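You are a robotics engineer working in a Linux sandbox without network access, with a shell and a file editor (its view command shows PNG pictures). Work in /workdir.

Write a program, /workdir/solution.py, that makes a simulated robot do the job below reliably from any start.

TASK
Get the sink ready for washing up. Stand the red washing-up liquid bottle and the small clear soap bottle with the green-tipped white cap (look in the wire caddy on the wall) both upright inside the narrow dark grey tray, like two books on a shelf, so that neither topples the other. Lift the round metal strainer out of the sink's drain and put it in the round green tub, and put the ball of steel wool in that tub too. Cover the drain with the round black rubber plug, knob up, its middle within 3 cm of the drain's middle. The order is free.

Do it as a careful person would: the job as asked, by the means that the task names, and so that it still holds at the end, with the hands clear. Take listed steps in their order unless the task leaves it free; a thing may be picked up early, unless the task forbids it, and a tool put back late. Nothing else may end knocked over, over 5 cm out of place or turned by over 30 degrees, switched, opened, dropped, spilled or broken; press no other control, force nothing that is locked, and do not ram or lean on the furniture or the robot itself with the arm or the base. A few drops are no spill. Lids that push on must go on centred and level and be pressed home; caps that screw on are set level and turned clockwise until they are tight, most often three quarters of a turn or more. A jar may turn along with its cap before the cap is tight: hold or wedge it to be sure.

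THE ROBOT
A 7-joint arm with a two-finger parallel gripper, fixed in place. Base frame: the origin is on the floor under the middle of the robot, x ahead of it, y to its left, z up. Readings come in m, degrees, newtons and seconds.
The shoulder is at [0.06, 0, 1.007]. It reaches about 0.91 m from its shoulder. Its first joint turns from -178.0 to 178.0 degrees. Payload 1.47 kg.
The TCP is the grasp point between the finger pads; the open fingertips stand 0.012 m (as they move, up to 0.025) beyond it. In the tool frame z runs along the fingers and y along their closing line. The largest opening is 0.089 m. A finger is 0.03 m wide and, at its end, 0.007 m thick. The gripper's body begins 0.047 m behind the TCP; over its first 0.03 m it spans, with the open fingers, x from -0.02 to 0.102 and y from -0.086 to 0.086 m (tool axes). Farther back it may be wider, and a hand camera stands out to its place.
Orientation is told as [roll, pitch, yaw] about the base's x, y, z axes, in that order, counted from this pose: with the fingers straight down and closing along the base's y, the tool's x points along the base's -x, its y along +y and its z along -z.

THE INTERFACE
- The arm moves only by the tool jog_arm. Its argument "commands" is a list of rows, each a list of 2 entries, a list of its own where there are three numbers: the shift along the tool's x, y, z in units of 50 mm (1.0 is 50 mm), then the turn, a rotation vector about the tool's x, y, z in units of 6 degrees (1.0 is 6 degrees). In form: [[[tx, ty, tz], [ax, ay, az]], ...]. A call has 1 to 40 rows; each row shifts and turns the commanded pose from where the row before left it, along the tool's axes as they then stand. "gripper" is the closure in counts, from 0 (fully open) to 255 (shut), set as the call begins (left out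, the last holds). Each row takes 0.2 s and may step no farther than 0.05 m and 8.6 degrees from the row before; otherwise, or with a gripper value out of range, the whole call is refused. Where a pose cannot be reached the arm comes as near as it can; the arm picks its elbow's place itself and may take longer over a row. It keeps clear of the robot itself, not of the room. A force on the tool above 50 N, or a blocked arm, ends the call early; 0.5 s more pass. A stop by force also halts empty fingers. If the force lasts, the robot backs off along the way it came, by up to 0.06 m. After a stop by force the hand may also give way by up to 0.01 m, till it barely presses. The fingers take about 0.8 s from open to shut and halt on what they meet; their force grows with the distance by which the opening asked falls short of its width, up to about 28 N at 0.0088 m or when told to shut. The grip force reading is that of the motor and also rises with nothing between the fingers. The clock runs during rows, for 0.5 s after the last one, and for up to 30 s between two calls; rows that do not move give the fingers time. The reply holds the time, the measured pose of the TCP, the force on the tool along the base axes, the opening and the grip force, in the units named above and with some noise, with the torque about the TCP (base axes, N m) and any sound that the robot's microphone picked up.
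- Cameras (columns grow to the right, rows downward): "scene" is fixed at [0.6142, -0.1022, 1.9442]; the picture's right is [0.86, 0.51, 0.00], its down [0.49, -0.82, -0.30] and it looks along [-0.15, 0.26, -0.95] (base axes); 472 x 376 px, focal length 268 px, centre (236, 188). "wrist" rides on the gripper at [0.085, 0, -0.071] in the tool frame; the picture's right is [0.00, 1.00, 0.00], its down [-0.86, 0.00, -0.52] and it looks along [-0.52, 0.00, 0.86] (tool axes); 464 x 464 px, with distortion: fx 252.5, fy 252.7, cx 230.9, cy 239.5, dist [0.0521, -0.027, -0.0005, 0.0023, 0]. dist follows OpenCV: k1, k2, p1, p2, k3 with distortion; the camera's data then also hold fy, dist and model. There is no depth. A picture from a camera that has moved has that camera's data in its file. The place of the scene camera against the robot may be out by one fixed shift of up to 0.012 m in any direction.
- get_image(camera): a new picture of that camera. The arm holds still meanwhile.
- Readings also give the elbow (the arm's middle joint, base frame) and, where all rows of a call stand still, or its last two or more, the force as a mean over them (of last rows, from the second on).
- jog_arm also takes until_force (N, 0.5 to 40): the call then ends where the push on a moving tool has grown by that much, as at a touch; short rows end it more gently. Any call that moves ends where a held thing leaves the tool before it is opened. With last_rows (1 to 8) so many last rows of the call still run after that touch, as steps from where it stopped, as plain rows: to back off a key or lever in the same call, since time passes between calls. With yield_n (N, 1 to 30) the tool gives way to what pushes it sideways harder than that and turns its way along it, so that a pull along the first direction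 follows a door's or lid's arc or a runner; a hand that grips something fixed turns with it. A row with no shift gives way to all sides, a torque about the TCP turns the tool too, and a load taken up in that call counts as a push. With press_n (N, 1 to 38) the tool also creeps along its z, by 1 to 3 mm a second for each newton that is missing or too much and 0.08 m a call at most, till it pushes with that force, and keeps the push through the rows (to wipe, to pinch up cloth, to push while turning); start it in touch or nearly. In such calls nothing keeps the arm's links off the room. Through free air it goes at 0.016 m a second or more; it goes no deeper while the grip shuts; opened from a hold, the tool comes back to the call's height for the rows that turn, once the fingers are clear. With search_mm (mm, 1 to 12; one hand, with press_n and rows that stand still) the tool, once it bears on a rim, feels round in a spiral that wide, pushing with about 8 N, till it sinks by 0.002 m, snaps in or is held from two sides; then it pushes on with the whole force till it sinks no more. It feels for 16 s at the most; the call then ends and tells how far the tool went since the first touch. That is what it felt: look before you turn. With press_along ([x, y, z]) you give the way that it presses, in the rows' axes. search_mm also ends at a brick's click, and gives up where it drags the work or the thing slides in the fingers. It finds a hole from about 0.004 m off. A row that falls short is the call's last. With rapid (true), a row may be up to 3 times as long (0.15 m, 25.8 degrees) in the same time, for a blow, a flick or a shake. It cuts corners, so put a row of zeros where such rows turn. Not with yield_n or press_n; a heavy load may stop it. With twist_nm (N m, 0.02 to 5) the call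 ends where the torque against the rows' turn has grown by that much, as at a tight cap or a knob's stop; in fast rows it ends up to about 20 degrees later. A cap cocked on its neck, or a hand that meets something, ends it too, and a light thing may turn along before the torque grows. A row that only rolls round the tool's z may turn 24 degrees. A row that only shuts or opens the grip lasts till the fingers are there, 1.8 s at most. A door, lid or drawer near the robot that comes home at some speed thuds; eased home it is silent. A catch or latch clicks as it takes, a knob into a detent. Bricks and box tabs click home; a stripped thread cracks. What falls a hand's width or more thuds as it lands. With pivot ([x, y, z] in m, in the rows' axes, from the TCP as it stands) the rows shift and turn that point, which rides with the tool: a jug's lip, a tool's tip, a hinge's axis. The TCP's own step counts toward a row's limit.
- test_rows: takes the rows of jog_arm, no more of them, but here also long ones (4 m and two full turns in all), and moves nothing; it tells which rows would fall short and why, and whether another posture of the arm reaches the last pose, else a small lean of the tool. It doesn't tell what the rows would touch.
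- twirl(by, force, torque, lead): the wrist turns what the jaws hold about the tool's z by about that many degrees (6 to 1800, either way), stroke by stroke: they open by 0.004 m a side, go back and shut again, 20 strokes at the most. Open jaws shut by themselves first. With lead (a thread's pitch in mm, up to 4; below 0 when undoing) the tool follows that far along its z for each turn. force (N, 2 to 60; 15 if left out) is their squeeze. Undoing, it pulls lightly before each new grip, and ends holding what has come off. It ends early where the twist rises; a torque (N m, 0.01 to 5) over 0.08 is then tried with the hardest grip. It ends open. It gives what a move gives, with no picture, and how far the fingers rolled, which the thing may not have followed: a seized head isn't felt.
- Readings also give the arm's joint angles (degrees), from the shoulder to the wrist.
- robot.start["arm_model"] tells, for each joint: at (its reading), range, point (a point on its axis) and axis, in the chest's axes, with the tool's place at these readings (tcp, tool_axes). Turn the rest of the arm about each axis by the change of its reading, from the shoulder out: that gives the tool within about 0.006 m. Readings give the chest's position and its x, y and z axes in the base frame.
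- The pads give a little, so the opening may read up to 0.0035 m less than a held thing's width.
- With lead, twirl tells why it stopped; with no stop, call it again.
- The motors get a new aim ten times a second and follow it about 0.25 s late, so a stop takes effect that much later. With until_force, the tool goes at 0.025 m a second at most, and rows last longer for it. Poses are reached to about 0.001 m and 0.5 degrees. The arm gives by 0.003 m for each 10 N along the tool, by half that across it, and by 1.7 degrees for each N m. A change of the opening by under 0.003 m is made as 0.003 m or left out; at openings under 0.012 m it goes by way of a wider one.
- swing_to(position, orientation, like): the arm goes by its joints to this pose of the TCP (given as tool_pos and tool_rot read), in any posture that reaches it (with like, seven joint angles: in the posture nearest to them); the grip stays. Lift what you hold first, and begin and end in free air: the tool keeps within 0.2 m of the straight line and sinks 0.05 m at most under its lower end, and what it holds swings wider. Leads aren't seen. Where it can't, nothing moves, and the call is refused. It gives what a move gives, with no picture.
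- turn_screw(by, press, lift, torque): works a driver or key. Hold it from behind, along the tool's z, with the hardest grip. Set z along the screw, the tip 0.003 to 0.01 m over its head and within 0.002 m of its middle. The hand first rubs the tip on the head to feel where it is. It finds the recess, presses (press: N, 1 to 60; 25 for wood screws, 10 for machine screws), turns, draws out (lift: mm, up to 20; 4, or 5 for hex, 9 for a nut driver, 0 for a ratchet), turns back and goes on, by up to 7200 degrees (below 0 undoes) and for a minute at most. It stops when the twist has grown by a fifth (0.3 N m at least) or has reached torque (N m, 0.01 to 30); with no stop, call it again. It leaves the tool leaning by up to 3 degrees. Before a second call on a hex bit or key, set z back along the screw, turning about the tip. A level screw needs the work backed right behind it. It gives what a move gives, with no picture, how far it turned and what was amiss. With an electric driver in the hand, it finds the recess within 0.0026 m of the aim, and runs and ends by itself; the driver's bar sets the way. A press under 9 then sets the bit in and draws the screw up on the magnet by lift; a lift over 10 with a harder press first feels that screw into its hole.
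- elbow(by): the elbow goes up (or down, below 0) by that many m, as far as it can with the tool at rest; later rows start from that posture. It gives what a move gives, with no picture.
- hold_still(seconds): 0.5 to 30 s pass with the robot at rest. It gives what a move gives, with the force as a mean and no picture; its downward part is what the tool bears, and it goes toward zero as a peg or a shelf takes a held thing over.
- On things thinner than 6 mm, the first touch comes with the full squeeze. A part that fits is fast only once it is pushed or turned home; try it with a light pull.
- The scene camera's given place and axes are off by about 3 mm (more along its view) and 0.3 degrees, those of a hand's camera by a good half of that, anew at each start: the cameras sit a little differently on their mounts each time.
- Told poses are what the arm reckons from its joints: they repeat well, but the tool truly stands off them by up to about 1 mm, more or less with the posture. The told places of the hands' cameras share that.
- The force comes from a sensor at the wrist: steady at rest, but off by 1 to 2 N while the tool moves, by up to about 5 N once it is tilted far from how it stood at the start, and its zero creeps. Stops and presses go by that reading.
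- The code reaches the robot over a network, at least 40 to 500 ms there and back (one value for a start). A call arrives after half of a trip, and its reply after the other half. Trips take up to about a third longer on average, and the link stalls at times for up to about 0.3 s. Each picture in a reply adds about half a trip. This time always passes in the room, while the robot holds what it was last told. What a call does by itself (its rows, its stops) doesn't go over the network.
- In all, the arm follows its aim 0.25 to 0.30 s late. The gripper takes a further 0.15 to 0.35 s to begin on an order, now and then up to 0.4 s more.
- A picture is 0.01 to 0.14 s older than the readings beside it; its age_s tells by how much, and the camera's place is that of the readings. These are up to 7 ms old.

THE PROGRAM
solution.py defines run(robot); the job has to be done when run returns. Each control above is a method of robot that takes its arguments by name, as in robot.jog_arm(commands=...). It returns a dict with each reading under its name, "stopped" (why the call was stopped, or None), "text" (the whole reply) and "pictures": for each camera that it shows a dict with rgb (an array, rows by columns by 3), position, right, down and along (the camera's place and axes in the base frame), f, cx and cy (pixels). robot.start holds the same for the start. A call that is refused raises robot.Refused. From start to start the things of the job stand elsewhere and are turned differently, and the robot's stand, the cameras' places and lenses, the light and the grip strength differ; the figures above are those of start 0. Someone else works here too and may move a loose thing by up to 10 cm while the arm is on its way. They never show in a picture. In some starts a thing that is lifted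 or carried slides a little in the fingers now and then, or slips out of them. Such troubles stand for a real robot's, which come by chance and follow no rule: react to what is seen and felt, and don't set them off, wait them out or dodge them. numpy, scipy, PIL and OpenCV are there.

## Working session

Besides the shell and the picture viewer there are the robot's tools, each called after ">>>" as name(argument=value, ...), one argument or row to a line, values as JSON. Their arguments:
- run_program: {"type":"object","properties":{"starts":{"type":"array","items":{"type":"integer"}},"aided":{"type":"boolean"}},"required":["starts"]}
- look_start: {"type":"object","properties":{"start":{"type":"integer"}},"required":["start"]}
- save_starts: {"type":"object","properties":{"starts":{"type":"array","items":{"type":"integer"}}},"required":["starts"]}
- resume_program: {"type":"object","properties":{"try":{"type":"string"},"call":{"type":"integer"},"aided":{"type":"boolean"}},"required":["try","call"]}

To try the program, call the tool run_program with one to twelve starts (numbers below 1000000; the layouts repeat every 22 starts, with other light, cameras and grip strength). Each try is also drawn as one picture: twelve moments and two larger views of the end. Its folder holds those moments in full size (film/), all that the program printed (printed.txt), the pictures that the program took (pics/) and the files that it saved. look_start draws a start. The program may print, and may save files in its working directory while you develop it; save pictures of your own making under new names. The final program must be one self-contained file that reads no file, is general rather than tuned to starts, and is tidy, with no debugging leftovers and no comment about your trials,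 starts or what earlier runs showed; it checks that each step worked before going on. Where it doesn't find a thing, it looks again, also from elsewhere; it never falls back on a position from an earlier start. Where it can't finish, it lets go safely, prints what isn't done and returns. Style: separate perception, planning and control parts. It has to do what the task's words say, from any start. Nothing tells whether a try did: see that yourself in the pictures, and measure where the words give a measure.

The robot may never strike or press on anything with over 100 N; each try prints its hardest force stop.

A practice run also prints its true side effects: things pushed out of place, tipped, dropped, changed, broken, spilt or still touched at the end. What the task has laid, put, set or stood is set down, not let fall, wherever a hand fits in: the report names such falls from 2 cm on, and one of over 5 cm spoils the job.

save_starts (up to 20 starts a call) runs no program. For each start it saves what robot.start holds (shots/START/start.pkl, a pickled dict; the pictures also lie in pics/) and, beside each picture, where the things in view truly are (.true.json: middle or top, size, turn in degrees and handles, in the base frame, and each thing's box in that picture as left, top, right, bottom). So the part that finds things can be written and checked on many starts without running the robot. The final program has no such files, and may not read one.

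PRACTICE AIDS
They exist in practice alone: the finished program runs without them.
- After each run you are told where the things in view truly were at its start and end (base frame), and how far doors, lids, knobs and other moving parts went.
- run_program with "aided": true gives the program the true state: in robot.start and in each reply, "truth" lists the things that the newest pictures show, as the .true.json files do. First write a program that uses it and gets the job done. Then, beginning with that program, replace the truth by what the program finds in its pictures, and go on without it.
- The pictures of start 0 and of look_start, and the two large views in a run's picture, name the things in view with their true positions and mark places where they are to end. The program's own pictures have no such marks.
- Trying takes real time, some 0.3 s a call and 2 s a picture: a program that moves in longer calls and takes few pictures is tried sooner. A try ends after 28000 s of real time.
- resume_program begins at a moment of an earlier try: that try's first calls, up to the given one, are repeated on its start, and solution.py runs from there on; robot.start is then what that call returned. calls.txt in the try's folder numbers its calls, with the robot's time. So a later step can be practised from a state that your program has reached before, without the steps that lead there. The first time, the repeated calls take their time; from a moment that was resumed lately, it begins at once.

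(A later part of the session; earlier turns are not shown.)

```bash
cd /workdir; sed -n 1,340p src/b_perception.py
```

```text
# ======================================================================================
# Perception
# ======================================================================================

def blur(image, sigma):
    return cv2.GaussianBlur(image, (0, 0), sigma)


def lookup(image, pixels):
    """Bilinear values of an image at pixels of any array shape; NaN outside it."""
    flat = np.asarray(pixels, np.float32).reshape(-1, 2)
    rows = -(-len(flat) // 1024)
    grid = np.resize(flat, (max(rows, 1), 1024, 2)) if len(flat) else np.zeros((1, 1, 2), np.float32)
    values = cv2.remap(image, grid, None, cv2.INTER_LINEAR, borderMode=cv2.BORDER_CONSTANT,
                       borderValue=np.nan)
    return values.ravel()[:len(flat)].reshape(np.shape(pixels)[:-1])


def white_balanced(rgb):
    """A picture without its colour cast; most of the kitchen is grey."""
    levels = np.log(rgb[::4, ::4].reshape(-1, 3) + 6)
    tints = (levels - levels.mean(axis=1, keepdims=True))[(levels.min(axis=1) > 3.7) & (levels.max(axis=1) < 5.5)]
    cast = np.zeros(3)
    for spread in (0.25, 0.12):
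        greys = tints[np.linalg.norm(tints - cast, axis=1) < spread]
        cast = np.median(greys, axis=0) if len(greys) > 100 else cast
    return (rgb * np.exp(-cast)).astype(np.float32)


class View:
    """A picture with its camera; parts that the hand or other things cover can be hidden."""

    def __init__(self, picture):
        self.rgb = white_balanced(np.asarray(picture["rgb"], np.float32))
        self.eye = np.array(picture["position"], float)
        self.axes = Rotation.from_matrix(
            np.array([picture["right"], picture["down"], picture["along"]]).T).as_matrix()
        self.focal = np.array([picture["f"], picture.get("fy", picture["f"])], float)
        self.centre = np.array([picture["cx"], picture["cy"]], float)
        self.distortion = np.array(picture.get("dist", np.zeros(5)), float)
        self.hidden = np.zeros(self.rgb.shape[:2], np.uint8)
        self._cues = {}

    def project(self, points):
        seen = (np.asarray(points, float) - self.eye) @ self.axes
        depth = np.maximum(seen[..., 2], 1e-3)
        x, y = seen[..., 0] / depth, seen[..., 1] / depth
        k1, k2, p1, p2, k3 = self.distortion
        r = np.minimum(x * x + y * y, 2.0)
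        gain = 1 + r * (k1 + r * (k2 + r * k3))
        xc, yc = np.clip(x, -1.5, 1.5), np.clip(y, -1.5, 1.5)
        bent = np.stack([x * gain + 2 * p1 * xc * yc + p2 * (r + 2 * xc * xc),
                         y * gain + p1 * (r + 2 * yc * yc) + 2 * p2 * xc * yc], axis=-1)
        return np.clip(bent * self.focal + self.centre, -8000, 8000)

    def ray(self, pixel):
        matrix = np.array([[self.focal[0], 0, self.centre[0]], [0, self.focal[1], self.centre[1]],
                           [0, 0, 1]])
        x, y = cv2.undistortPoints(np.array([[pixel]], float), matrix, self.distortion).ravel()
        return unit(self.axes @ [x, y, 1.0])

    def on_level(self, pixel, z):
        ray = self.ray(pixel)
        return self.eye + ray * (z - self.eye[2]) / min(ray[2], -1e-3)

    def pixel_size(self, point):
        return max(float((point - self.eye) @ self.axes[:, 2]), 0.02) / self.focal[0]

    def hide(self, points, margin=3):
        hull = cv2.convexHull(np.round(self.project(points)).astype(np.int32))
        cv2.fillConvexPoly(self.hidden, hull, 1)
        cv2.polylines(self.hidden, [hull], True, 1, 2 * margin)

    def hide_hand(self, tool, opening):
        gap, tip = opening / 2, fingertip(opening)
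        for side in (-1, 1):
            finger = [(gap, tip), (gap + 0.008, tip), (gap, tip - 0.045), (gap + 0.016, tip - 0.045)]
            links = [(gap, tip - 0.035), (gap + 0.022, tip - 0.035), (0.01, -0.055),
                     (gap / 2 + 0.064, -0.048)]
            for corners, half in ((finger, 0.016), (links, 0.02)):
                self.hide(tool.outer([(x, side * y, z) for y, z in corners for x in (-half, half)]))
        self.hide(tool.outer(list(product((-0.03, 0.023), (-0.05, 0.05), (-0.046, -0.07)))))

    def without(self, points):
        """The same view, with one more body hidden."""
        other = copy(self)
        other.hidden = self.hidden.copy()
        other.hide(points, margin=2)
        return other

    def share_seen(self, points):
        return float(np.mean(lookup(self.hidden.astype(np.float32), self.project(points)) < 0.5))

    def cue(self, name):
        """An image that is high on things of one look, and NaN where the view is hidden."""
        if name not in self._cues:
            self._cues[name] = self._make_cue(name).astype(np.float32)
        return np.where(self.hidden > 0, np.float32(np.nan), self._cues[name])

    def _make_cue(self, name):
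        r, g, b = np.moveaxis(blur(self.rgb, 0.6) + 6, -1, 0)
        grey = np.log((r + g + b) / 3)
        if name == "wiry":
            rough = np.sqrt(blur((grey - blur(grey, 2.0)) ** 2, 1.5))
            return 3 * rough - blur(grey, 1.2)
        return {"grey": lambda: grey,
                "dark": lambda: -grey,
                "slate": lambda: 5 * np.clip(blur(np.log(b / g), 0.8), -0.15, 0.2) - grey,
                "white": lambda: np.log(np.minimum(np.minimum(r, g), b)),
                "red": lambda: (r - np.maximum(g, b)) / (r + g),
                "green": lambda: (g - r) / (r + g)}[name]()

    def plan(self, name, frame, rectangle, z, step):
        """A cue as seen from straight above on one level, indexed [y, x] in the frame's axes."""
        x, y = np.meshgrid(np.arange(rectangle[0], rectangle[1], step),
                           np.arange(rectangle[2], rectangle[3], step))
        points = frame.outer(np.stack([x, y, np.full_like(x, z - frame.place[2])], axis=-1))
        return lookup(self.cue(name), self.project(points))


@dataclass(frozen=True)
class Sighting:
    pose: Pose
    support: float      # share of the visible outline that lies on a fitting edge
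    visible: float      # share of the outline that is in view

    @property
    def merit(self):
        return self.support * min(1.0, 0.4 + self.visible)


def outline(view, shape, pose, count=90):
    """Points of a shape's outline in a view (in the shape's frame) and their outward normals."""
    pixels = view.project(pose.outer(shape.points))
    corners = cv2.convexHull(pixels.astype(np.float32), returnPoints=False).ravel()
    corners = np.append(corners, corners[0])
    sides = np.diff(pixels[corners], axis=0)
    run = np.concatenate([[0], np.cumsum(np.linalg.norm(sides, axis=1))])
    stations = (np.arange(count) + 0.5) * run[-1] / count
    side = np.clip(np.searchsorted(run, stations) - 1, 0, len(sides) - 1)
    share = (stations - run[side]) / np.maximum(run[side + 1] - run[side], 1e-9)
    a, b = shape.points[corners[side]], shape.points[corners[side + 1]]
    depth_a, depth_b = ((pose.outer(p) - view.eye) @ view.axes[:, 2] for p in (a, b))
    share = share * depth_a / (share * depth_a + (1 - share) * depth_b + 1e-12)
    normals = unit(np.c_[sides[side, 1], -sides[side, 0]])
    inward = np.sum((pixels[corners[side]] - pixels.mean(axis=0)) * normals, axis=1) < 0
    return a + share[:, None] * (b - a), np.where(inward[:, None], -normals, normals)


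def nearest_edges(image, pixels, normals, reach, contrast, either_way=False):
    """Along each normal, where the cue falls best: the offsets, the drops, and what is in view."""
    offsets = np.arange(-np.ceil(reach) - 1.5, np.ceil(reach) + 1.75, 0.5)
    profile = lookup(image, pixels[:, None] + offsets[None, :, None] * normals[:, None])
    drop = profile[:, :-6] - profile[:, 6:]
    drop = np.abs(drop) if either_way else drop
    offsets = offsets[3:-3]
    visible = np.isfinite(drop[:, len(offsets) // 2])
    drop = np.nan_to_num(drop)
    best = np.argmax(np.minimum(drop, 2 * contrast + 0.2 * drop)
                     * (1 - 0.4 * (offsets / offsets[-1]) ** 2), axis=1)
    best = np.clip(best, 1, len(offsets) - 2)
    before, peak, after = (drop[np.arange(len(drop)), best + k] for k in (-1, 0, 1))
    fine = np.clip(0.5 * (before - after) / np.minimum(before - 2 * peak + after, -1e-6), -1, 1)
    return offsets[best] + 0.5 * fine, peak, visible


def nudged(pose, change, pivot):
    """A pose turned about a point by change[3:] and shifted by change[:3], all in its own axes."""
    turn = Rotation.from_rotvec(change[3:]).as_matrix()
    return pose @ Pose(pivot - turn @ pivot + change[:3], turn)


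STANDING = np.array([0.03, 0.03, 0, 0, 0, 0.5])
HANGING = np.array([0.003, 0.003, 0.003, 0.05, 0.05, 0.2])
LYING = np.array([0.03, 0, 0.03, 0, 0.5, 0])
SLANTING = np.array([0.03, 0.03, 0.03, 0.5, 0.5, 0])


def fit_edges(parts, pose, freedom=STANDING, reaches=(0.014, 0.008, 0.004, 0.002, 0.002),
              pivot=(0, 0, 0)):
    """Moves a pose until the model's lines lie on the pictures' edges.

    Each part is (view, cue, contrast, lines, either_way); lines(view, pose) gives points in the
    model's frame and their normals in the picture. `freedom` holds the expected spread of the
    shift and of the turn; 0 keeps one fixed.
    """
    free = np.flatnonzero(freedom)
    moved = np.zeros(len(free))
    images = [view.cue(cue) for view, cue, *_ in parts]
    support = visible = 0.0
    for reach in reaches:
        slopes, misses, weights, seen, scales = [], [], [], [], []
        for image, (view, _, contrast, lines, either_way) in zip(images, parts):
            points, normals = lines(view, pose)
            pixels = view.project(pose.outer(points))
            span = np.clip(reach / view.pixel_size(pose.outer(points.mean(axis=0))), 2.5, 30)
            miss, drop, in_view = nearest_edges(image, pixels, normals, span, contrast, either_way)
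            slopes.append(np.stack([
                np.sum((view.project(nudged(pose, 1e-4 * np.eye(6)[k], pivot).outer(points))
                        - pixels) * normals, axis=1) / 1e-4 for k in free], axis=1))
            misses.append(miss)
            weights.append(np.clip(2 * drop / contrast - 0.7, 0, 1) * in_view)
            seen.append(in_view)
            scales.append(np.full(len(miss), max(0.25 * span, 0.8)))
        slope, miss, weight, seen, scale = map(np.concatenate, (slopes, misses, weights, seen, scales))
        prior, change = np.diag(9 / freedom[free] ** 2), np.zeros(len(free))
        for _ in range(5):
            trust = weight / (1 + ((miss - slope @ change) / scale) ** 2) ** 2
            change = np.linalg.solve(slope.T @ (slope * trust[:, None]) + prior,
                                     slope.T @ (trust * miss) - prior @ moved)
        moved += change
        step = np.zeros(6)
        step[free] = change
        pose = nudged(pose, step, pivot)
        on_edge = weight * (np.abs(miss - slope @ change) < 1.8)
        support, visible = on_edge.sum() / max(seen.sum(), 1), seen.mean()
    return Sighting(pose, float(support), float(visible))


def shape_parts(views, shape):
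    return [(view, shape.cue, shape.contrast, lambda v, p: outline(v, shape, p), False)
            for view in views]


def likely_poses(view, shape, room, rectangle, z, count=3):
    """The best places in a rectangle for a shape that stands at height z, from a coarse search."""
    step, pad = 0.004, 0.3
    area = np.array(rectangle) + [-pad, pad, -pad, pad]
    plan = view.plan(shape.cue, room, area, z, step)
    eye = room.inner(view.eye)
    grid = 0.005 if shape.half[0] < 0.03 else 0.008
    spots = np.stack(np.meshgrid(np.arange(rectangle[0], rectangle[1], grid),
                                 np.arange(rectangle[2], rectangle[3], grid)), axis=-1).reshape(-1, 2)
    zoom = (eye[2] - z) / np.maximum(eye[2] - z - shape.sections[:, 0], 0.03)
    turns = 1 if shape.is_round else int(np.pi * shape.half[0] / 0.015)
    found = []
    for yaw in np.arange(turns) * np.pi / turns:
        rings = (shape.rings[:, ::2] @ about_z(yaw).T)[..., :2]
        normals = shape.normals[::2] @ about_z(yaw)[:2, :2].T
        shadows = eye[:2] + (spots[:, None, None] + rings - eye[:2]) * zoom[:, None, None]
        outermost = np.argmax(np.sum(shadows * normals, axis=-1), axis=1)
        rim = np.take_along_axis(shadows, outermost[:, None, :, None], axis=1)[:, 0]
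        inside, outside = (lookup(plan, (rim + d * normals - area[::2]) / step) for d in (-0.008, 0.008))
        drop = np.clip((inside - outside) / shape.contrast, -1.5, 1.5)
        score = np.nansum(drop, axis=1) / np.maximum(np.isfinite(drop).sum(axis=1), 0.7 * len(normals))
        found += [(score[k], spots[k], yaw) for k in np.argsort(-score)[:60]]
    chosen = []
    for score, spot, yaw in sorted(found, key=lambda item: -item[0]):
        if score > 0.3 and len(chosen) < count and all(apart(spot, s) > 0.025 for s, _ in chosen):
            chosen.append((spot, yaw))
    return [room @ Pose.level(*spot, z, yaw) for spot, yaw in chosen]


def sink_lines():
    """Points and normals of the sink's rim and the counter's front edge, about the drain."""
    x0, x1, y0, y1 = SINK_RIM
    edges = [((x0, y0), (x0, y1)), ((x1, y0), (x1, 0.1)), ((x0, y0), (x1, y0)), ((x0, y1), (x1, y1)),
             ((WORKTOP[0], -0.6), (WORKTOP[0], 0.4))]
    points, normals = [], []
    for a, b in np.array(edges):
        along = np.linspace(a, b, int(np.linalg.norm(b - a) / 0.012))[1:-1]
        points.append(np.c_[along, np.full(len(along), COUNTER_Z + 0.001)])
        normals.append(np.tile(unit(np.array([(b - a)[1], (a - b)[0], 0])), (len(along), 1)))
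    return np.vstack(points), np.vstack(normals)


def fit_room(views, room, reaches):
    points, normals = sink_lines()

    def lines(view, pose):
        tangent = (view.project(pose.outer(points + 0.002 * np.cross(UP, normals)))
                   - view.project(pose.outer(points)))
        return points, unit(np.c_[tangent[:, 1], -tangent[:, 0]])

    return fit_edges([(view, "grey", 0.12, lines, True) for view in views], room, reaches=reaches)


def find_room(view):
    """The kitchen's frame (under the drain, x to the wall), from the sink's edges in one view."""
    step, area = 0.005, (-0.9, 1.7, -1.5, 1.5)
    plan = view.plan("grey", Pose(np.zeros(3)), area, COUNTER_Z, step)
    gy, gx = np.gradient(blur(plan, 0.8))
    slope = np.nan_to_num(gx + 1j * gy)
    grain = slope ** 2 / (np.abs(slope) ** 2 + 0.03 ** 2)
    spectrum = np.fft.fft2(blur(grain.real, 1.0) + 1j * blur(grain.imag, 1.0))
    points, normals = sink_lines()
    turn = np.linspace(0, 2 * np.pi, 120, endpoint=False)
    ring = np.c_[np.cos(turn), np.sin(turn)]
    ring /= (np.abs(ring) ** 6).sum(axis=1, keepdims=True) ** (1 / 6)
    middle, half = np.reshape(BASIN, (2, 2)).mean(axis=1), np.diff(np.reshape(BASIN, (2, 2))).ravel() / 2
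    points = np.vstack([points[:, :2], middle + ring * half])
    normals = np.vstack([normals[:, :2], unit(ring ** 5 / half)])
    found = []
    for yaw in np.arange(-100, 101, 2) * DEG:
        cells = np.round(points @ about_z(yaw)[:2, :2].T / step).astype(int)
        pattern = np.zeros(plan.shape, complex)
        np.add.at(pattern, (cells[:, 1], cells[:, 0]), (normals @ [1, 1j] * np.exp(1j * yaw)) ** 2)
        score = np.fft.ifft2(spectrum * np.conj(np.fft.fft2(pattern))).real / len(points)
        row, column = np.unravel_index(np.argmax(score), score.shape)
        found.append((score[row, column], area[0] + column * step, area[2] + row * step, yaw))
    _, x, y, yaw = max(found)
    return fit_room([view], Pose.level(x, y, 0, yaw), (0.01, 0.006, 0.004))


def solidity(view, shape, pose):
    """How evenly the cue fills an outline, times how free of it the surroundings are."""
    points, normals = outline(view, shape, pose, 48)
    rim = view.project(pose.outer(points))
    middle, image = rim.mean(axis=0), view.cue(shape.cue)
    pixel = view.pixel_size(pose.place)
    shares = (0.8, 0.87, 0.93) if shape is SHAPES["tub"] else (0.3, 0.55, 0.8)
    inside = lookup(image, [middle + share * (rim - middle) for share in shares])
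    outside = lookup(image, [rim + normals * (2 + gap / pixel) for gap in (0.004, 0.011, 0.018)])
    inside, outside = inside[np.isfinite(inside)], outside[np.isfinite(outside)]
    if min(len(inside), len(outside)) < 12:
        return 0.0
    high, low = np.median(inside), np.median(outside)
    split = low + min(0.5 * (high - low), 1.2 * shape.contrast)
    return float(np.clip((high - low) / shape.contrast, 0, 1)
                 * np.mean(inside > split) * np.mean(outside < split))


def plug_likeness(view, pose):
    """How plain a disc of the plug's size is, given that a bright knob stands on its middle."""
    grey, rim = view.cue("grey"), SHAPES["plug"].rings[-1]
    face = lookup(grey, view.project(pose.outer([rim * [k, k, 1] for k in np.arange(0.5, 0.9, 0.075)])))
    knob = lookup(grey, view.project(pose.outer([rim * [k, k, 0] + 0.024 * UP for k in (0.03, 0.07, 0.11)])))
    spread = np.ptp(face, axis=0)
    spread, knob = spread[np.isfinite(spread)], knob[np.isfinite(knob)]
    if min(len(spread), len(knob)) < 12:
        return 0.0
    return float(np.mean(spread < 0.3) * (np.percentile(knob, 90) > np.nanmedian(face) + 0.3))


def wool_likeness(view, pose):
    """How much a spot looks like a dark ball full of glints, in calm surroundings."""
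    ticks = np.arange(-0.05, 0.05, 0.001)
    radius = np.hypot(*np.meshgrid(ticks, ticks))
    plan = np.exp(view.plan("grey", Pose(pose.place), (-0.05, 0.05) * 2, pose.place[2] + 0.018, 0.001))
    seen = np.isfinite(plan)
```

```bash
cd /workdir; sed -n 340,660p src/b_perception.py
```

```text
    seen = np.isfinite(plan)
    ball, ring = seen & (radius < 0.019), seen & (radius > 0.034) & (radius < 0.046)
    if min(ball.sum(), ring.sum()) < 700:
        return 0.0
    light = np.median(plan[ring])
    plan = np.nan_to_num(plan / light)
    glints = plan - cv2.morphologyEx(plan, cv2.MORPH_OPEN, np.ones((9, 9), np.uint8)) > 0.13
    near_glint = cv2.dilate(glints.astype(np.uint8), np.ones((7, 7), np.uint8))
    darker = np.clip((0.95 - np.percentile(plan[ball], 25)) / 0.2, 0, 1)
    return float(near_glint[ball].mean() ** 2 * darker * (1 - near_glint[ring].mean()) ** 0.5)


def fit_shape(view, shape, pose):
    """Fits a standing shape near a pose; the merit also tells how well its inside looks right."""
    sighting = fit_edges(shape_parts([view], shape), pose)
    if shape is SHAPES["wool"]:
        return replace(sighting, support=min(sighting.support / 0.55, 1) * wool_likeness(view, sighting.pose))
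    if shape is SHAPES["plug"] and pose.place[2] < COUNTER_Z - 0.05:
        return replace(sighting, support=sighting.support * plug_likeness(view, sighting.pose))
    return replace(sighting, support=sighting.support * solidity(view, shape, sighting.pose) ** 0.7)


def fit_red(view, pose, freedom=STANDING, reaches=(0.012, 0.006, 0.003, 0.002, 0.002)):
    """Fits the red bottle's body and its white cap together."""
    sighting = Sighting(pose, 0.0, 0.0)
    for stage in (reaches[:2], reaches[2:]):
        body = view.without(sighting.pose.outer(RED_CAP.points * [1.2, 1.2, 1]))
        parts = shape_parts([body], SHAPES["red"]) + [(
            view, "white", RED_CAP.contrast, lambda v, p: outline(v, RED_CAP, p, 36), False)]
        sighting = fit_edges(parts, sighting.pose, freedom, stage, pivot=(0, 0, 0.196))
    return sighting


def find_red(view, guesses):
    """Sightings of the red bottle standing near some poses, each tried at several turns."""
    return [fit_red(view, Pose(pose.place, about_z(turn) @ pose.axes))
            for pose in guesses for turn in np.arange(3) * np.pi / 3]


def red_hang(view, expected, doubted):
    """The pose of the held red bottle: the expected one, unless it is doubted or plainly wrong."""
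    seen = fit_red(view, expected, HANGING)
    differs = (apart(seen.pose.place, expected.place) > 0.014
               or abs(wrap(seen.pose.yaw - expected.yaw)) > 12 * DEG)
    return seen.pose if seen.support > 0.5 and (doubted or differs) else expected


def green_spots(view):
    """Middles and radii (pixels) of the compact green spots in a view."""
    green = np.nan_to_num(view.cue("green")) > 0.17
    green = cv2.morphologyEx(green.astype(np.uint8), cv2.MORPH_OPEN, np.ones((3, 3), np.uint8))
    spots = []
    for contour in cv2.findContours(green, cv2.RETR_EXTERNAL, cv2.CHAIN_APPROX_NONE)[0]:
        middle, radius = cv2.minEnclosingCircle(contour)
        if radius > 2 and cv2.contourArea(contour) > 0.4 * np.pi * radius ** 2:
            spots.append((np.array(middle), radius))
    return spots


def find_soap(view, room, rectangle, z):
    """Sightings of the soap bottle standing at height z, by its green tip on a white cap."""
    sightings = []
    for middle, radius in green_spots(view):
        tip = view.on_level(middle, z + 0.117)
        if within(room.inner(tip), rectangle, 0.02) and 0.007 < radius * view.pixel_size(tip) < 0.016:
            sighting = fit_edges(shape_parts([view], SOAP_TIP), Pose(at_height(tip, z)),
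                                 STANDING * [1, 1, 0, 0, 0, 0], (0.004, 0.002, 0.002))
            collar = sighting.pose.outer(SOAP_CAP.rings[1] * [0.95, 0.95, 1])
            collar = view.project(collar[np.argsort(np.linalg.norm(collar - view.eye, axis=1))[:12]])
            tint = np.abs(lookup(view.cue("green"), collar)) + np.maximum(lookup(view.cue("red"), collar), 0)
            sightings.append(replace(sighting, support=sighting.support * np.mean(~(tint > 0.15))))
    return sightings


def soap_yaw(views, place):
    """The turn at which the standing soap bottle's faint outline shows best in the views."""
    yaws = np.arange(0, 180, 4) * DEG
    scores = np.zeros(len(yaws))
    for view in views:
        view = view.without(Pose(place).outer(SOAP_CAP.points))
        grey = view.cue("grey")
        for k, yaw in enumerate(yaws):
            pose = Pose(place, about_z(yaw))
            points, normals = outline(view, SHAPES["soap"], pose)
            pixels = view.project(pose.outer(points))
            along = normals[:, ::-1] * [1, -1]
            across, lengthwise = (
                np.stack([lookup(grey, pixels + (d + 1) * way) - lookup(grey, pixels + (d - 1) * way)
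                          for d in (-1.5, 0, 1.5)]) for way in (normals, along))
            grain = (across ** 2 - lengthwise ** 2) / (across ** 2 + lengthwise ** 2 + 0.05 ** 2)
            if np.isfinite(grain).any():
                scores[k] += np.nanmean(grain)
    return yaws[np.argmax(scores)]


def fit_lying_soap(views, pose, freedom=LYING):
    """Fits the lying soap bottle near a pose; its outline may be lighter or darker than the floor."""
    body, cap = SHAPES["soap"], SOAP_CAP
    for stage in ((0.012, 0.007), (0.004, 0.002, 0.002)):
        parts = [(view, "green", SOAP_TIP.contrast, lambda v, p: outline(v, SOAP_TIP, p, 24), False) for view in views]
        for view in views:
            masked = view.without(pose.outer(np.vstack([cap.rings[0], body.rings[-1]])))
            parts += [(masked, "grey", 0.14, lambda v, p: outline(v, body, p), True),
                      (masked, "white", 0.2, lambda v, p: outline(v, cap, p, 30), True)]
        sighting = fit_edges(parts, pose, freedom, stage, pivot=MARKS["soap"] * UP)
        pose = sighting.pose
    return sighting


def fit_lying(view, name, pose):
    return fit_red(view, pose, LYING) if name == "red" else fit_lying_soap([view], pose)


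def find_lying(view, name, room, rectangle, z):
    """Sightings of a bottle lying on the level z, tried every way round on each patch of its colour."""
    cue, level, least, most = ("red", 0.22, 0.06, 0.13) if name == "red" else ("green", 0.15, 0.003, 0.016)
    step, area = 0.0015, np.array(rectangle) + [-0.1, 0.1, -0.1, 0.1]
    coloured = np.nan_to_num(view.plan(cue, room, area, z + SHAPES[name].half[1], step)) > level
    sightings = []
    for patch in cv2.findContours(coloured.astype(np.uint8), cv2.RETR_EXTERNAL, cv2.CHAIN_APPROX_NONE)[0]:
        middle, radius = cv2.minEnclosingCircle(patch)
        spot = area[::2] + step * np.array(middle)
        if least < step * radius < most and within(spot, rectangle, 0.03):
            sightings += [fit_lying(view, name, laid(name, room.outer([*spot, z]), bearing))
                          for bearing in np.arange(0, 360, 10) * DEG]
    return sightings


def slanting_soap(views, pose):
    """The sighting, from several views, of the soap bottle that the first view shows lying at a pose.

    Either of its ends may dip, as into the drain.
    """
    pixel, floor = views[0].project(pose.outer(MARKS["soap"] * UP)), footing("soap", pose)[2]
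    sightings = []
    for bearing, pitch in product(np.arange(0, 360, 15) * DEG, np.radians([-35, -12, 5, 35])):
        tip, axes = views[0].on_level(pixel, floor + 0.013 + 0.07 * np.sin(pitch)), lying_axes(bearing, pitch)
        sightings.append(fit_lying_soap(views, Pose(tip - MARKS["soap"] * axes[:, 2], axes), SLANTING))
    return max(sightings, key=lambda sighting: sighting.merit)


def find_rings(view, guess, radii, reach):
    """The common middle of rings on the level of `guess`, and how clearly they show (0 to 1)."""
    step, half = 0.001, reach + radii[1] + 0.012
    plan = view.plan("grey", Pose(at_height(guess, 0)), (-half, half, -half, half), guess[2], step)
    turn = np.linspace(0, 2 * np.pi, 40, endpoint=False)
    ways = np.c_[np.cos(turn), np.sin(turn)]
    middle = np.zeros(2)
    for grid, span in ((0.0025, reach), (0.0007, 0.004)):
        gy, gx = np.gradient(blur(plan, 0.5 + 0.4 * grid / step))
        strength = np.sqrt(gx ** 2 + gy ** 2 + 0.03 ** 2)
        ticks = np.arange(-span, span + grid / 2, grid)
        middles = middle + np.stack(np.meshgrid(ticks, ticks), axis=-1).reshape(-1, 2)
        spokes = np.arange(*radii, 0.5 * grid + 0.0005)[:, None, None] * ways
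        cells = (middles[:, None, None] + spokes + half) / step
        radial = lookup(gx / strength, cells) * ways[:, 0] + lookup(gy / strength, cells) * ways[:, 1]
        share = np.nansum(radial, axis=2) / np.maximum(np.isfinite(radial).sum(axis=2), 26)
        scores = np.mean(share ** 4, axis=1) ** 0.25
        middle = middles[np.argmax(scores)]
    return guess + [*middle, 0], float(scores.max())


def mesh_share(view, middle, radius=0.028):
    """The share of a level disc that shows a fine pattern, as of holes or wire, not just edges."""
    ticks = np.arange(-radius - 0.005, radius + 0.005, 0.001)
    plan = view.plan("grey", Pose(at_height(middle, 0)), (ticks[0], ticks[-1] + 0.0005) * 2, middle[2], 0.001)
    disc = np.isfinite(plan) & (np.hypot(*np.meshgrid(ticks, ticks)) < radius)
    if disc.sum() < 0.35 * np.pi * (radius / 0.001) ** 2:
        return 0.0
    gy, gx = np.nan_to_num(np.gradient(blur(plan, 0.7)))
    xx, xy, yy = (blur(product, 2.5) for product in (gx * gx, gx * gy, gy * gy))
    mean, lopsided = (xx + yy) / 2, np.hypot((xx - yy) / 2, xy)
    return float(np.mean(((mean - lopsided > 0.013 ** 2) & (lopsided < 0.8 * mean))[disc]))


def find_strainer(view, room, rectangle, z):
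    """The sighting of the strainer with its foot at height z, by its round flange and its mesh."""
    x0, x1, y0, y1 = rectangle
    guess = room.outer([(x0 + x1) / 2, (y0 + y1) / 2, z + 0.025])
    middle, clarity = find_rings(view, guess, (0.039, 0.051), max(x1 - x0, y1 - y0) / 2)
    support = min(1.0, clarity / 0.6) ** 2 * mesh_share(view, at_height(middle, z + 0.003))
    return [Sighting(Pose(at_height(middle, z)), support, 1.0)]


def tub_contents(view, tub):
    """The middle and the width of all that isn't green inside the tub."""
    step, reach, z = 0.001, 0.08, TUB_FLOOR_Z + 0.02
    plan = view.plan("green", Pose(at_height(tub.place, 0)), (-reach, reach) * 2, z, step)
    x, y = np.meshgrid(*[np.arange(-reach, reach, step)] * 2)
    eye = view.eye - tub.place
    share = (eye[2] - SHAPES["tub"].height) / (view.eye[2] - z)
    inside = np.hypot(eye[0] + share * (x - eye[0]), eye[1] + share * (y - eye[1])) < 0.069
    inside &= (np.hypot(x, y) < 0.07) & np.isfinite(plan)
    if inside.sum() < 1000:
        return tub.place, 0.0
    odd = inside & (plan < 0.5 * np.percentile(plan[inside], 80))
    odd = cv2.morphologyEx(odd.astype(np.uint8), cv2.MORPH_OPEN, np.ones((3, 3), np.uint8))
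    if odd.sum() < 100:
        return tub.place, 0.0
    hull = cv2.convexHull(cv2.findNonZero(odd))
    middle = np.array(cv2.minEnclosingCircle(hull)[0]) * step - reach
    return tub.place + [*middle, 0], 2 * step * np.sqrt(cv2.contourArea(hull) / np.pi)


def find_thing(view, name, room, rectangle, z, expected=None):
    """The best sighting of a thing on the level z within a rectangle, or None.

    A bottle may stand or lie there, unless one of the two is expected.
    """
    if expected and expected.lies:
        sightings = [fit_lying(view, name, expected)]
    elif name == "soap":
        sightings = find_soap(view, room, rectangle, z)
    elif name == "strainer":
        sightings = find_strainer(view, room, rectangle, z)
    else:
        shape = SHAPES[name]
        guesses = likely_poses(view, shape, room, rectangle, z) + ([expected] if expected else [])
        sightings = find_red(view, guesses) if name == "red" else [fit_shape(view, shape, g) for g in guesses]
    if name in CAPS and expected is None and np.isclose(z, (COUNTER_Z, BASIN_Z)).any():
        sightings += find_lying(view, name, room, rectangle, z)
    return max((sighting for sighting in sightings if room.inner(sighting.pose.place)[1] > WORKTOP[2]),
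               key=lambda sighting: sighting.merit - 0.1 * sighting.pose.lies, default=None)


class Scene:
    """What is known of the kitchen: its frame, and where each loose thing was last."""

    SURE = {"tray": 0.4, "tub": 0.45, "plug": 0.5, "red": 0.45, "wool": 0.45, "soap": 0.45, "strainer": 0.5}
    WIDTH_IN_TUB = {"wool": 0.032, "strainer": 0.07}

    def __init__(self):
        self.room, self.things = None, {}
        self.lost = set(SHAPES)     # these have to be seen before their poses are trusted

    def around(self, point, reach):
        x, y, _ = self.room.inner(point)
        return x - reach, x + reach, y - reach, y + reach

    def contents(self, holder):
        return [name for name in HOLDERS if HOLDERS[name] == holder and {name, holder} <= set(self.things)
                and stands_in(holder, self.things[holder], self.things[name].place)]

    def is_done(self, name):
        if name in self.lost:
            return False
        if name == "plug":
            return apart(self.things[name].place, self.room.place) < 0.02
        return name in self.contents(HOLDERS[name])

    def note(self, name, pose):
        for inside in self.contents(name):
            self.things[inside] = self.things[inside].shifted(pose.place - self.things[name].place)
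        self.things[name] = pose
        self.lost.discard(name)

    def expect(self, name, pose):
        """Notes that a thing was let go at a pose: it should rest on whatever is under it."""
        foot = footing(name, pose)
        spot, z = self.room.inner(foot), COUNTER_Z
        if within(spot, CADDY):
            z = CADDY_Z
        elif apart(spot, (0, 0)) < 0.03 and name not in CAPS:
            z = STRAINER_SEAT_Z if name == "strainer" else DRAIN_Z
        elif within(spot, BASIN):
            z = BASIN_Z
        for holder, floor in (("tray", TRAY_FLOOR_Z), ("tub", TUB_FLOOR_Z)):
            if holder in self.things and stands_in(holder, self.things[holder], foot):
                z = floor
        foot = at_height(foot, z)
        lies = name in CAPS and pose.lies
        self.things[name] = laid(name, foot, pose.bearing) if lies else Pose(foot, about_z(pose.yaw))
        self.lost.add(name)

    def spot(self, view, name, rectangle, z, expected=None):
        """Looks for a thing within a rectangle, and notes its pose if it is there."""
        for bottle in CAPS:
            if bottle in self.things and name not in CAPS:
                view = view.without(self.things[bottle].outer(bulk(bottle)))
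        if np.isclose(z, TUB_FLOOR_Z) and name in self.WIDTH_IN_TUB:
            middle, width = tub_contents(view, self.things["tub"])
            pose, seen = Pose(at_height(middle, z)), width > self.WIDTH_IN_TUB[name]
        else:
            sighting = find_thing(view, name, self.room, rectangle, z, expected)
            pose, seen = sighting and sighting.pose, sighting and sighting.merit > self.SURE[name]
        if seen:
            before = self.things.get(name, pose)
            turn_unseen = name == "soap" and not (pose.lies or before.lies)
            self.note(name, replace(pose, axes=before.axes) if turn_unseen else pose)
        return bool(seen)

    def last_spot(self, name, reach):
        """A rectangle about the place where a thing was last, and the height of its floor."""
        foot = footing(name, self.things[name])
        return self.around(foot, reach), foot[2]

    def confirm(self, view, name):
        """Looks for a thing where it was last."""
        return self.spot(view, name, *self.last_spot(name, 0.02), self.things[name])

    def refresh(self, view, name):
        """Looks for a thing where it was last, and then further round."""
        return self.confirm(view, name) or self.spot(view, name, *self.last_spot(name, 0.12))

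    def haunts(self, name):
        """Where a thing may be: rectangles and their heights, the likeliest first."""
        haunts = [self.last_spot(name, 0.11)] if name in self.things else []
        if name == "soap":
            haunts.append((CADDY, CADDY_Z))
        if name == "strainer":
            haunts.append((self.around(self.room.place, 0.02), STRAINER_SEAT_Z))
        x0, x1, y0, y1 = WORKTOP
        haunts += [((x0, x1, y, y + 0.36), COUNTER_Z) for y in (y1 - 0.36, y0)]
        if HOLDERS.get(name) == "tub" and "tub" in self.things and not self.is_done("strainer"):
            haunts.append((self.around(self.things["tub"].place, 0.045), TUB_FLOOR_Z))
        haunts += [(BASIN_FLOOR, BASIN_Z)] * (name in HOLDERS)
        return sorted(haunts, key=lambda haunt: abs(haunt[1] - haunts[0][1]) > 0.05)
```

```bash
cd /workdir; cat src/d_control.py src/e_job.py
```

```text
# ======================================================================================
# Control
# ======================================================================================

class Setback(Exception):
    """A step didn't work; the job takes stock and tries again."""


class Arm:
    """The robot's calls in terms of poses, with its newest readings."""

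    FINGERS_DOWN = np.diag([-1.0, 1.0, -1.0])
    STILL = [[0.0, 0.0, 0.0], [0.0, 0.0, 0.0]]
    MOST_ROWS = 40
    TOUCH = 3.0     # N

    def __init__(self, robot):
        self.robot, self.load, self.dropped = robot, None, None
        self._read(robot.start)
        wrist = View(robot.start["pictures"]["wrist"])
        self.mount = self.tool.inverse() @ Pose(wrist.eye, wrist.axes)

    def _read(self, reply):
        turn = Rotation.from_euler("xyz", reply["tool_rot"], degrees=True).as_matrix()
        self.tool = Pose(np.array(reply["tool_pos"], float), turn @ self.FINGERS_DOWN)
        self.joints = np.radians(reply["joint angles"])
        self.opening = float(np.clip(reply["grip_width"], 0, FULL_OPENING))
        self.force = np.array(reply["wrist_force"], float)
        self.stopped = reply.get("stopped")

    def _moved(self, reply):
        """Takes in a move's readings; a load that has left the fingers is a setback."""
        self._read(reply)
        if self.load and (not self.holds(self.load.grip) or "left" in (self.stopped or "")):
            self.load, self.dropped = None, self.load
            raise Setback(f"the {self.dropped.name} slipped")

    def holds(self, grip):
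        least, most = grip.held
        return least <= self.opening <= most

    def look_round(self):
        return View(self.robot.get_image(camera="scene")["pictures"]["scene"])

    def look(self):
        view = View(self.robot.get_image(camera="wrist")["pictures"]["wrist"])
        view.hide_hand(self.tool, self.opening)
        return view

    def swing(self, pose, joints):
        """Goes by the joints to a pose; False if the robot refuses."""
        angles = Rotation.from_matrix(pose.axes @ self.FINGERS_DOWN).as_euler("xyz", degrees=True)
        try:
            reply = self.robot.swing_to(position=pose.place.tolist(), orientation=angles.tolist(),
                                        like=np.degrees(joints).tolist())
        except self.robot.Refused:
            return False
        self._moved(reply)
        if self.stopped:
            raise Setback("the arm was stopped on its way")
        return True

    def slide(self, goal, step=0.02, touch=None):
        """Goes straight to a pose in rows of `step`; False if something stops it on the way."""
        start = self.tool
        count = int(np.ceil(max(np.linalg.norm(goal.place - start.place) / step,
                                turn_between(goal.axes, start.axes) / (4 * DEG), 1)))
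        poses = [between(start, goal, k / count) for k in range(count + 1)]
        rows = [[(a.inner(b.place) / 0.05).tolist(),
                 (Rotation.from_matrix(a.axes.T @ b.axes).as_rotvec() / (6 * DEG)).tolist()]
                for a, b in zip(poses, poses[1:])]
        guard = {} if touch is None else {"until_force": touch}
        for first in range(0, count, self.MOST_ROWS):
            self._moved(self.robot.jog_arm(commands=rows[first:first + self.MOST_ROWS], **guard))
            if self.stopped:
                return False
        return True

    def feel(self, goal, slow=0.012):
        """Goes straight to a pose, slowly over the last stretch; False at a touch on the way."""
        gap = np.linalg.norm(goal.place - self.tool.place)
        if gap > slow + 0.003 and not self.slide(between(self.tool, goal, 1 - slow / gap), 0.004, self.TOUCH):
            return False
        return self.slide(goal, 0.0015, self.TOUCH)

    def set_opening(self, opening):
        closure = int(round(255 * (1 - opening / FULL_OPENING)))
        self._read(self.robot.jog_arm(commands=[self.STILL] * 6, gripper=closure))


class Pilot:
    """Takes the arm from pose to pose, clear of all that is known to stand about."""

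    def __init__(self, arm, planner, scene):
        self.arm, self.planner, self.scene = arm, planner, scene

    def obstacles(self):
        return Obstacles(self.scene.room, self.scene.things)

    def balls(self):
        return hand_balls(self.arm.opening, load=self.arm.load)

    def go(self, pose):
        postures = self.planner.route(self.arm.joints, self.arm.tool, pose, self.obstacles(),
                                      self.balls(), self.arm.load)
        if postures is None:
            raise Setback("there is no free way")
        for joints in postures:
            self._swing(joints)

    def _swing(self, joints, splits=2):
        if not self.arm.swing(self.planner.arm.pose(joints), joints):
            if splits == 0:
                raise Setback("the arm refuses the way")
            self._swing((self.arm.joints + joints) / 2, splits - 1)
            self._swing(joints, splits - 1)

    def look_at(self, point, distance, slant=0.0, turn=0.0):
        pose = self.planner.vantage(point, distance, self.obstacles(), self.balls(), slant, turn)
        if pose is None:
            raise Setback("there is no place to look from")
        self.go(pose)
        return self.arm.look()
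# ======================================================================================
# The job
# ======================================================================================

class Scout:
    """Takes the camera to the things and keeps the scene up to date."""

    SIDES = ((10 * DEG, 0.0), (30 * DEG, 35 * DEG), (30 * DEG, -35 * DEG))      # slant and turn

    def __init__(self, pilot):
        self.pilot, self.arm, self.scene = pilot, pilot.arm, pilot.scene

    def find_kitchen(self):
        """Finds the sink in the scene camera's picture, and then its drain from close by."""
        scene = self.scene
        for _ in range(3):
            view = self.arm.look_round()
            sink = find_room(view)
            if sink.support > 0.5:
                break
            self.arm.slide(self.arm.tool.shifted(0.06 * UP - 0.03 * unit(at_height(self.arm.tool.place, 0))))
        else:
            raise Setback("the sink isn't to be seen")
        scene.room = sink.pose
        for name in ("red", "tray", "tub", "plug"):
            scene.spot(view, name, WORKTOP, COUNTER_Z)
        guess = at_height(scene.room.place, DRAIN_Z)
        for slant, turn in self.SIDES:
            with suppress(Setback):
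                view = self.pilot.look_at(guess, 0.3, slant - 10 * DEG, turn)
                drain, clarity = find_rings(view, guess, (0.052, 0.074), 0.04)
                if clarity > 0.3:
                    scene.room = Pose(at_height(drain, 0), scene.room.axes)
                    scene.spot(view, "strainer", scene.around(drain, 0.01), STRAINER_SEAT_Z)
                    return
        raise Setback("the drain isn't to be seen")

    def survey(self):
        """One look over the worktop brings up to date what still stands about there."""
        scene = self.scene
        self.arm.set_opening(FULL_OPENING)
        view = self.pilot.look_at(scene.room.outer([-0.15, -0.57, COUNTER_Z]), 0.42, 10 * DEG)
        for name in ("red", "tray", "tub", "plug", "wool"):
            if name not in scene.things:
                scene.spot(view, name, WORKTOP, COUNTER_Z)
            elif np.isclose(footing(name, scene.things[name])[2], COUNTER_Z) and not scene.refresh(view, name):
                if view.share_seen(scene.things[name].outer(bulk(name))) > 0.9:
                    scene.lost.add(name)

    def search(self, name):
        """Looks for a thing in every place where it may be, and from several sides."""
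        self.scene.lost.add(name)
        if not self.arm.load:
            self.arm.set_opening(FULL_OPENING)
        for (slant, turn), (rectangle, z) in product(self.SIDES, self.scene.haunts(name)):
            x0, x1, y0, y1 = rectangle
            middle = self.scene.room.outer([(x0 + x1) / 2, (y0 + y1) / 2, z + SHAPES[name].height / 2])
            with suppress(Setback):
                view = self.pilot.look_at(middle, 0.2 + 0.35 * (x1 - x0), slant, turn)
                if self.scene.spot(view, name, rectangle, z):
                    if name != "soap" or self.scene.is_done(name) or self.measure_soap(view):
                        return
        raise Setback(f"the {name} isn't to be seen")

    def measure_soap(self, first):
        """Tells from further views how the clear bottle is turned; False if it isn't there after all."""
        things, views = self.scene.things, []
        for slant, turn in ((40, -15), (15, 0), (40, 25)):
            with suppress(Setback):
                views.append(self.pilot.look_at(things["soap"].outer(0.08 * UP), 0.2, slant * DEG, turn * DEG))
                if not things["soap"].lies:
                    self.scene.refresh(views[-1], "soap")
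        if not things["soap"].lies:
            place = things["soap"].place
            things["soap"] = Pose(place, about_z(soap_yaw(views or [first], place)))
        elif (sighting := slanting_soap([first, *views], things["soap"])).merit > 0.55:
            things["soap"] = sighting.pose
        else:
            self.scene.lost.add("soap")
        return "soap" not in self.scene.lost

    def inspect(self):
        """Looks again at all that counts as done; what doesn't show in its place counts as lost."""
        scene = self.scene
        self.arm.set_opening(FULL_OPENING)
        for holder in (None, "tub", "tray"):
            unseen = {name for name in HOLDERS if HOLDERS[name] == holder and scene.is_done(name)}
            for slant, turn in self.SIDES:
                if unseen:
                    with suppress(Setback):
                        middle = np.mean([scene.things[name].place + SHAPES[name].height / 2 * UP
                                          for name in unseen], axis=0)
                        view = self.pilot.look_at(middle, 0.32, slant, turn)
                        if holder:
                            scene.refresh(view, holder)
                        unseen = {name for name in unseen if not scene.confirm(view, name)}
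            scene.lost |= unseen


class Handler:
    """Picks things up and sets them down."""

    def __init__(self, pilot, scout):
        self.pilot, self.scout = pilot, scout
        self.arm, self.planner, self.scene = pilot.arm, pilot.planner, pilot.scene
        self.side = 1       # the soap's end of the tray

    def goals(self, name):
        return goals_for(name, self.scene.things, self.scene.room, self.side)

    def resting_places(self, name):
        """Sets of goals to put a thing aside, the better first: upright, or else lying in the basin."""
        places = [parking_goals(name, self.pilot.obstacles())]
        return places + [laying_goals(name, self.scene.room)] if name in CAPS else places

    def choose_grasp(self, name):
        """The angles of a grasp that gets a thing to its goal, or at least to a better place."""
        obstacles, places = self.pilot.obstacles(), self.resting_places(name)
        for goals in places if self.scene.things[name].lies else (self.goals(name), places[0]):
            if angles := self.planner.transfer(name, goals, obstacles)[1]:
                return angles
        self.scene.lost.add(name)
        raise Setback(f"the {name} can't be reached")

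    def is_at(self, name, pose):
        """Whether a new picture shows a thing close to a pose."""
        if not self.scene.confirm(self.arm.look(), name):
            self.scene.lost.add(name)
        return (name not in self.scene.lost
                and apart(footing(name, pose), footing(name, self.scene.things[name])) < 0.008)

    def close_in(self, name):
        """Brings the open hand in on a thing, looking as it goes; gives the grip and the grasp."""
        arm, things = self.arm, self.scene.things
        for _ in range(5):
            pose, grip, angles = things[name], grip_for(name, things[name]), self.choose_grasp(name)
            arm.set_opening(grip.opening)
            self.pilot.go(approach_pose(grip, grasp_pose(grip, pose, *angles)))
            if self.is_at(name, pose):
                grasp = grasp_pose(grip, things[name], *angles)
                arm.slide(approach_pose(grip, grasp))
                arm.slide(between(arm.tool, grasp, 0.5), 0.005, arm.TOUCH)
                if self.is_at(name, things[name]):
                    return grip, grasp_pose(grip, things[name], *angles)
                arm.slide(approach_pose(grip, grasp))
            if name in self.scene.lost or name == "soap":
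                self.scout.search(name)
        raise Setback(f"the {name} doesn't stay put")

    def pick(self, name):
        arm = self.arm
        grip, grasp = self.close_in(name)
        arm.feel(grasp)
        slack = 0.012 if self.scene.things[name].lies else 0.005
        if np.linalg.norm(arm.tool.place - grasp.place) < slack:
            arm.set_opening(0.0)
        if np.linalg.norm(arm.tool.place - grasp.place) > slack + 0.001 or not arm.holds(grip):
            arm.set_opening(grip.opening)
            arm.slide(approach_pose(grip, grasp))
            raise Setback(f"the fingers missed the {name}")
        thing = self.scene.things.pop(name)
        self.scene.lost.add(name)
        held = arm.tool.inverse() @ thing
        arm.load = Load(name, Pose(held.place * [1, 0, 1], held.axes), grip)
        if not arm.slide(arm.tool.shifted(grip.lift * UP), 0.006, 8.0):
            arm.feel(grasp)
            self.release()
            raise Setback(f"the {name} is caught")
        if within(self.scene.room.inner(thing.place), CADDY):
            arm.slide(arm.tool.shifted(-0.11 * self.scene.room.axes[:, 0]), 0.015)

    def placing(self, goals, liked=None):
        load = self.arm.load
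        _, goal, tool = self.planner.placings(load.name, [load.pose], goals, self.pilot.obstacles(), liked)[0]
        if goal is None:
            raise Setback(f"the {load.name} can't be set down")
        return goal, tool

    def look_past_load(self, doubted):
        """A view with the load hidden; it first shows whether the red bottle has turned in the fingers."""
        arm, view = self.arm, self.arm.look()
        if arm.load.name == "red":
            hang = red_hang(view, arm.tool @ arm.load.pose, doubted)
            arm.load = replace(arm.load, pose=arm.tool.inverse() @ hang)
        view.hide((arm.tool @ arm.load.pose).outer(bulk(arm.load.name)), margin=8)
        return view

    def line_up(self, name, doubted):
        """Brings the load over its goal, by what the camera shows of both; gives goal and tool pose."""
        arm, pilot, scene, holder = self.arm, self.pilot, self.scene, HOLDERS[name]
        goal, tool = self.placing(self.goals(name))
        if holder is None:
            pilot.go(tool.shifted(goal.rise * UP))
            return goal, tool
        rim = SHAPES[holder].rings[-1]
        for _ in range(4):
            pilot.go(self.planner.standoff(tool.shifted(goal.rise * UP), scene.things[holder].outer(rim),
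                                           pilot.obstacles(), pilot.balls()))
            if not scene.refresh(self.look_past_load(doubted), holder):
                scene.lost.add(holder)
                raise Setback(f"the {holder} isn't where it was")
            goal, tool = self.placing(self.goals(name), tool.axes)
            pilot.go(tool.shifted(goal.rise * UP))
            view = self.look_past_load(doubted)
            if scene.confirm(view, holder) or view.share_seen(scene.things[holder].outer(rim * [0.6, 0.6, 1])) < 0.5:
                goal, tool = self.placing(self.goals(name), tool.axes)
                if (np.linalg.norm(tool.place + goal.rise * UP - arm.tool.place) < 0.025
                        and turn_between(tool.axes, arm.tool.axes) < 20 * DEG):
                    return goal, tool
        raise Setback(f"the {holder} doesn't stay put")

    def lower(self, goal, tool):
        """Lowers the load till something bears it; gives how far above its goal that is."""
        arm = self.arm
        arm.slide(tool.shifted(goal.rise * UP), 0.01)
        into_tray = arm.load.name in CAPS and goal.rise > 0.08
        if not into_tray or arm.feel(tool.shifted(0.066 * UP), 0.022):
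            arm.feel(tool.shifted(-0.004 * UP), 0.016)
        return arm.tool.place[2] - tool.place[2]

    def release(self):
        """Lets go of a load that is borne or has slipped, draws back, and looks how it stands."""
        arm, load = self.arm, self.arm.load or self.arm.dropped
        self.scene.expect(load.name, arm.tool @ load.pose)
        arm.load = arm.dropped = None
        arm.set_opening(load.grip.release)
        if within(self.scene.room.inner(arm.tool.place), CADDY):
            arm.slide(approach_pose(load.grip, arm.tool), 0.01)
        else:
            arm.slide(arm.tool.shifted(HOVER * UP), 0.01)
        self.scene.confirm(arm.look(), load.name)

    def place(self, name):
        """Sets the load down at its goal.

        A high touch is taken for the holder's rim. If it comes again in the tub after a new look,
        the load rests on what already lies there.
        """
        for count, aside in enumerate((0.0, 0.0, 0.0, 0.004, -0.004)):
            goal, tool = self.line_up(name, doubted=count > 0)
            tool = tool.shifted(aside * goal.pose.axes[:, 1])
            if self.lower(goal, tool) < (0.052 if count and HOLDERS[name] == "tub" else 0.035):
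                return self.release()
            self.arm.slide(tool.shifted(goal.rise * UP), 0.01)
        raise Setback(f"the {name} doesn't go in")

    def free_hand(self):
        """Sets what is held down on a free spot, or else on what is under it."""
        arm = self.arm
        for goals in 2 * self.resting_places(arm.load.name) if arm.load else ():
            with suppress(Setback):
                if arm.load:
                    goal, tool = self.placing(goals)
                    self.pilot.go(tool.shifted(goal.rise * UP))
                    self.lower(goal, tool)
                    self.release()
        with suppress(Setback):
            if arm.load:
                arm.feel(arm.tool.shifted((BASIN_Z - arm.tool.place[2]) * UP))
        if arm.load or arm.dropped:
            self.release()


class Job:
    """Moves the things one by one, and takes stock after each."""

    STEPS = {"wool": "put the steel wool in the tub", "soap": "stand the soap bottle in the tray",
             "red": "stand the red bottle in the tray", "strainer": "put the strainer in the tub",
             "plug": "cover the drain with the plug"}
    MOST_TRIES = 6

    def __init__(self, robot):
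        self.arm, self.scene = Arm(robot), Scene()
        self.planner = Planner(robot.start, self.arm.mount)
        pilot = Pilot(self.arm, self.planner, self.scene)
        self.scout = Scout(pilot)
        self.handler = Handler(pilot, self.scout)
        self.tries, self.troubles = Counter(), {}

    def undone(self):
        return [name for name in self.STEPS if not self.scene.is_done(name)]

    def due(self):
        """What is still worth a try; the plug waits while the strainer is in the drain."""
        names = [name for name in self.undone() if self.tries[name] < self.MOST_TRIES]
        strainer = self.scene.things.get("strainer")
        if "strainer" not in names and strainer and apart(strainer.place, self.scene.room.place) < 0.04:
            return [name for name in names if name != "plug"]
        return names

    def attempt(self, name):
        """One try at a step; a bottle that lies is only stood up, for the next try to take it."""
        self.tries[name] += 1
        try:
            for needed in (HOLDERS[name], name):
                if needed in self.scene.lost or (needed == "soap" and self.tries[name] > 1):
                    self.scout.search(needed)
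            if not self.scene.is_done(name):
                self.handler.pick(name)
                if self.arm.load.grip is GRIPS[name]:
                    self.handler.place(name)
        except Setback as trouble:
            self.troubles[name] = str(trouble)
        self.handler.free_hand()

    def work(self):
        self.scout.find_kitchen()
        with suppress(Setback):
            self.scout.search("soap")
        while self.due():
            with suppress(Setback):
                self.scout.survey()
            order, self.handler.side = self.planner.sequence(self.due(), self.scene.room, self.scene.things)
            self.attempt(order[0])
            if not self.due():
                self.scout.inspect()

    def run(self):
        try:
            self.work()
        except Setback as trouble:
            print(f"Stopped: {trouble}.")
        for name in self.undone():
            print(f"Not done: {self.STEPS[name]} ({self.troubles.get(name, 'not seen in its place')}).")


def run(robot):
    Job(robot).run()
```

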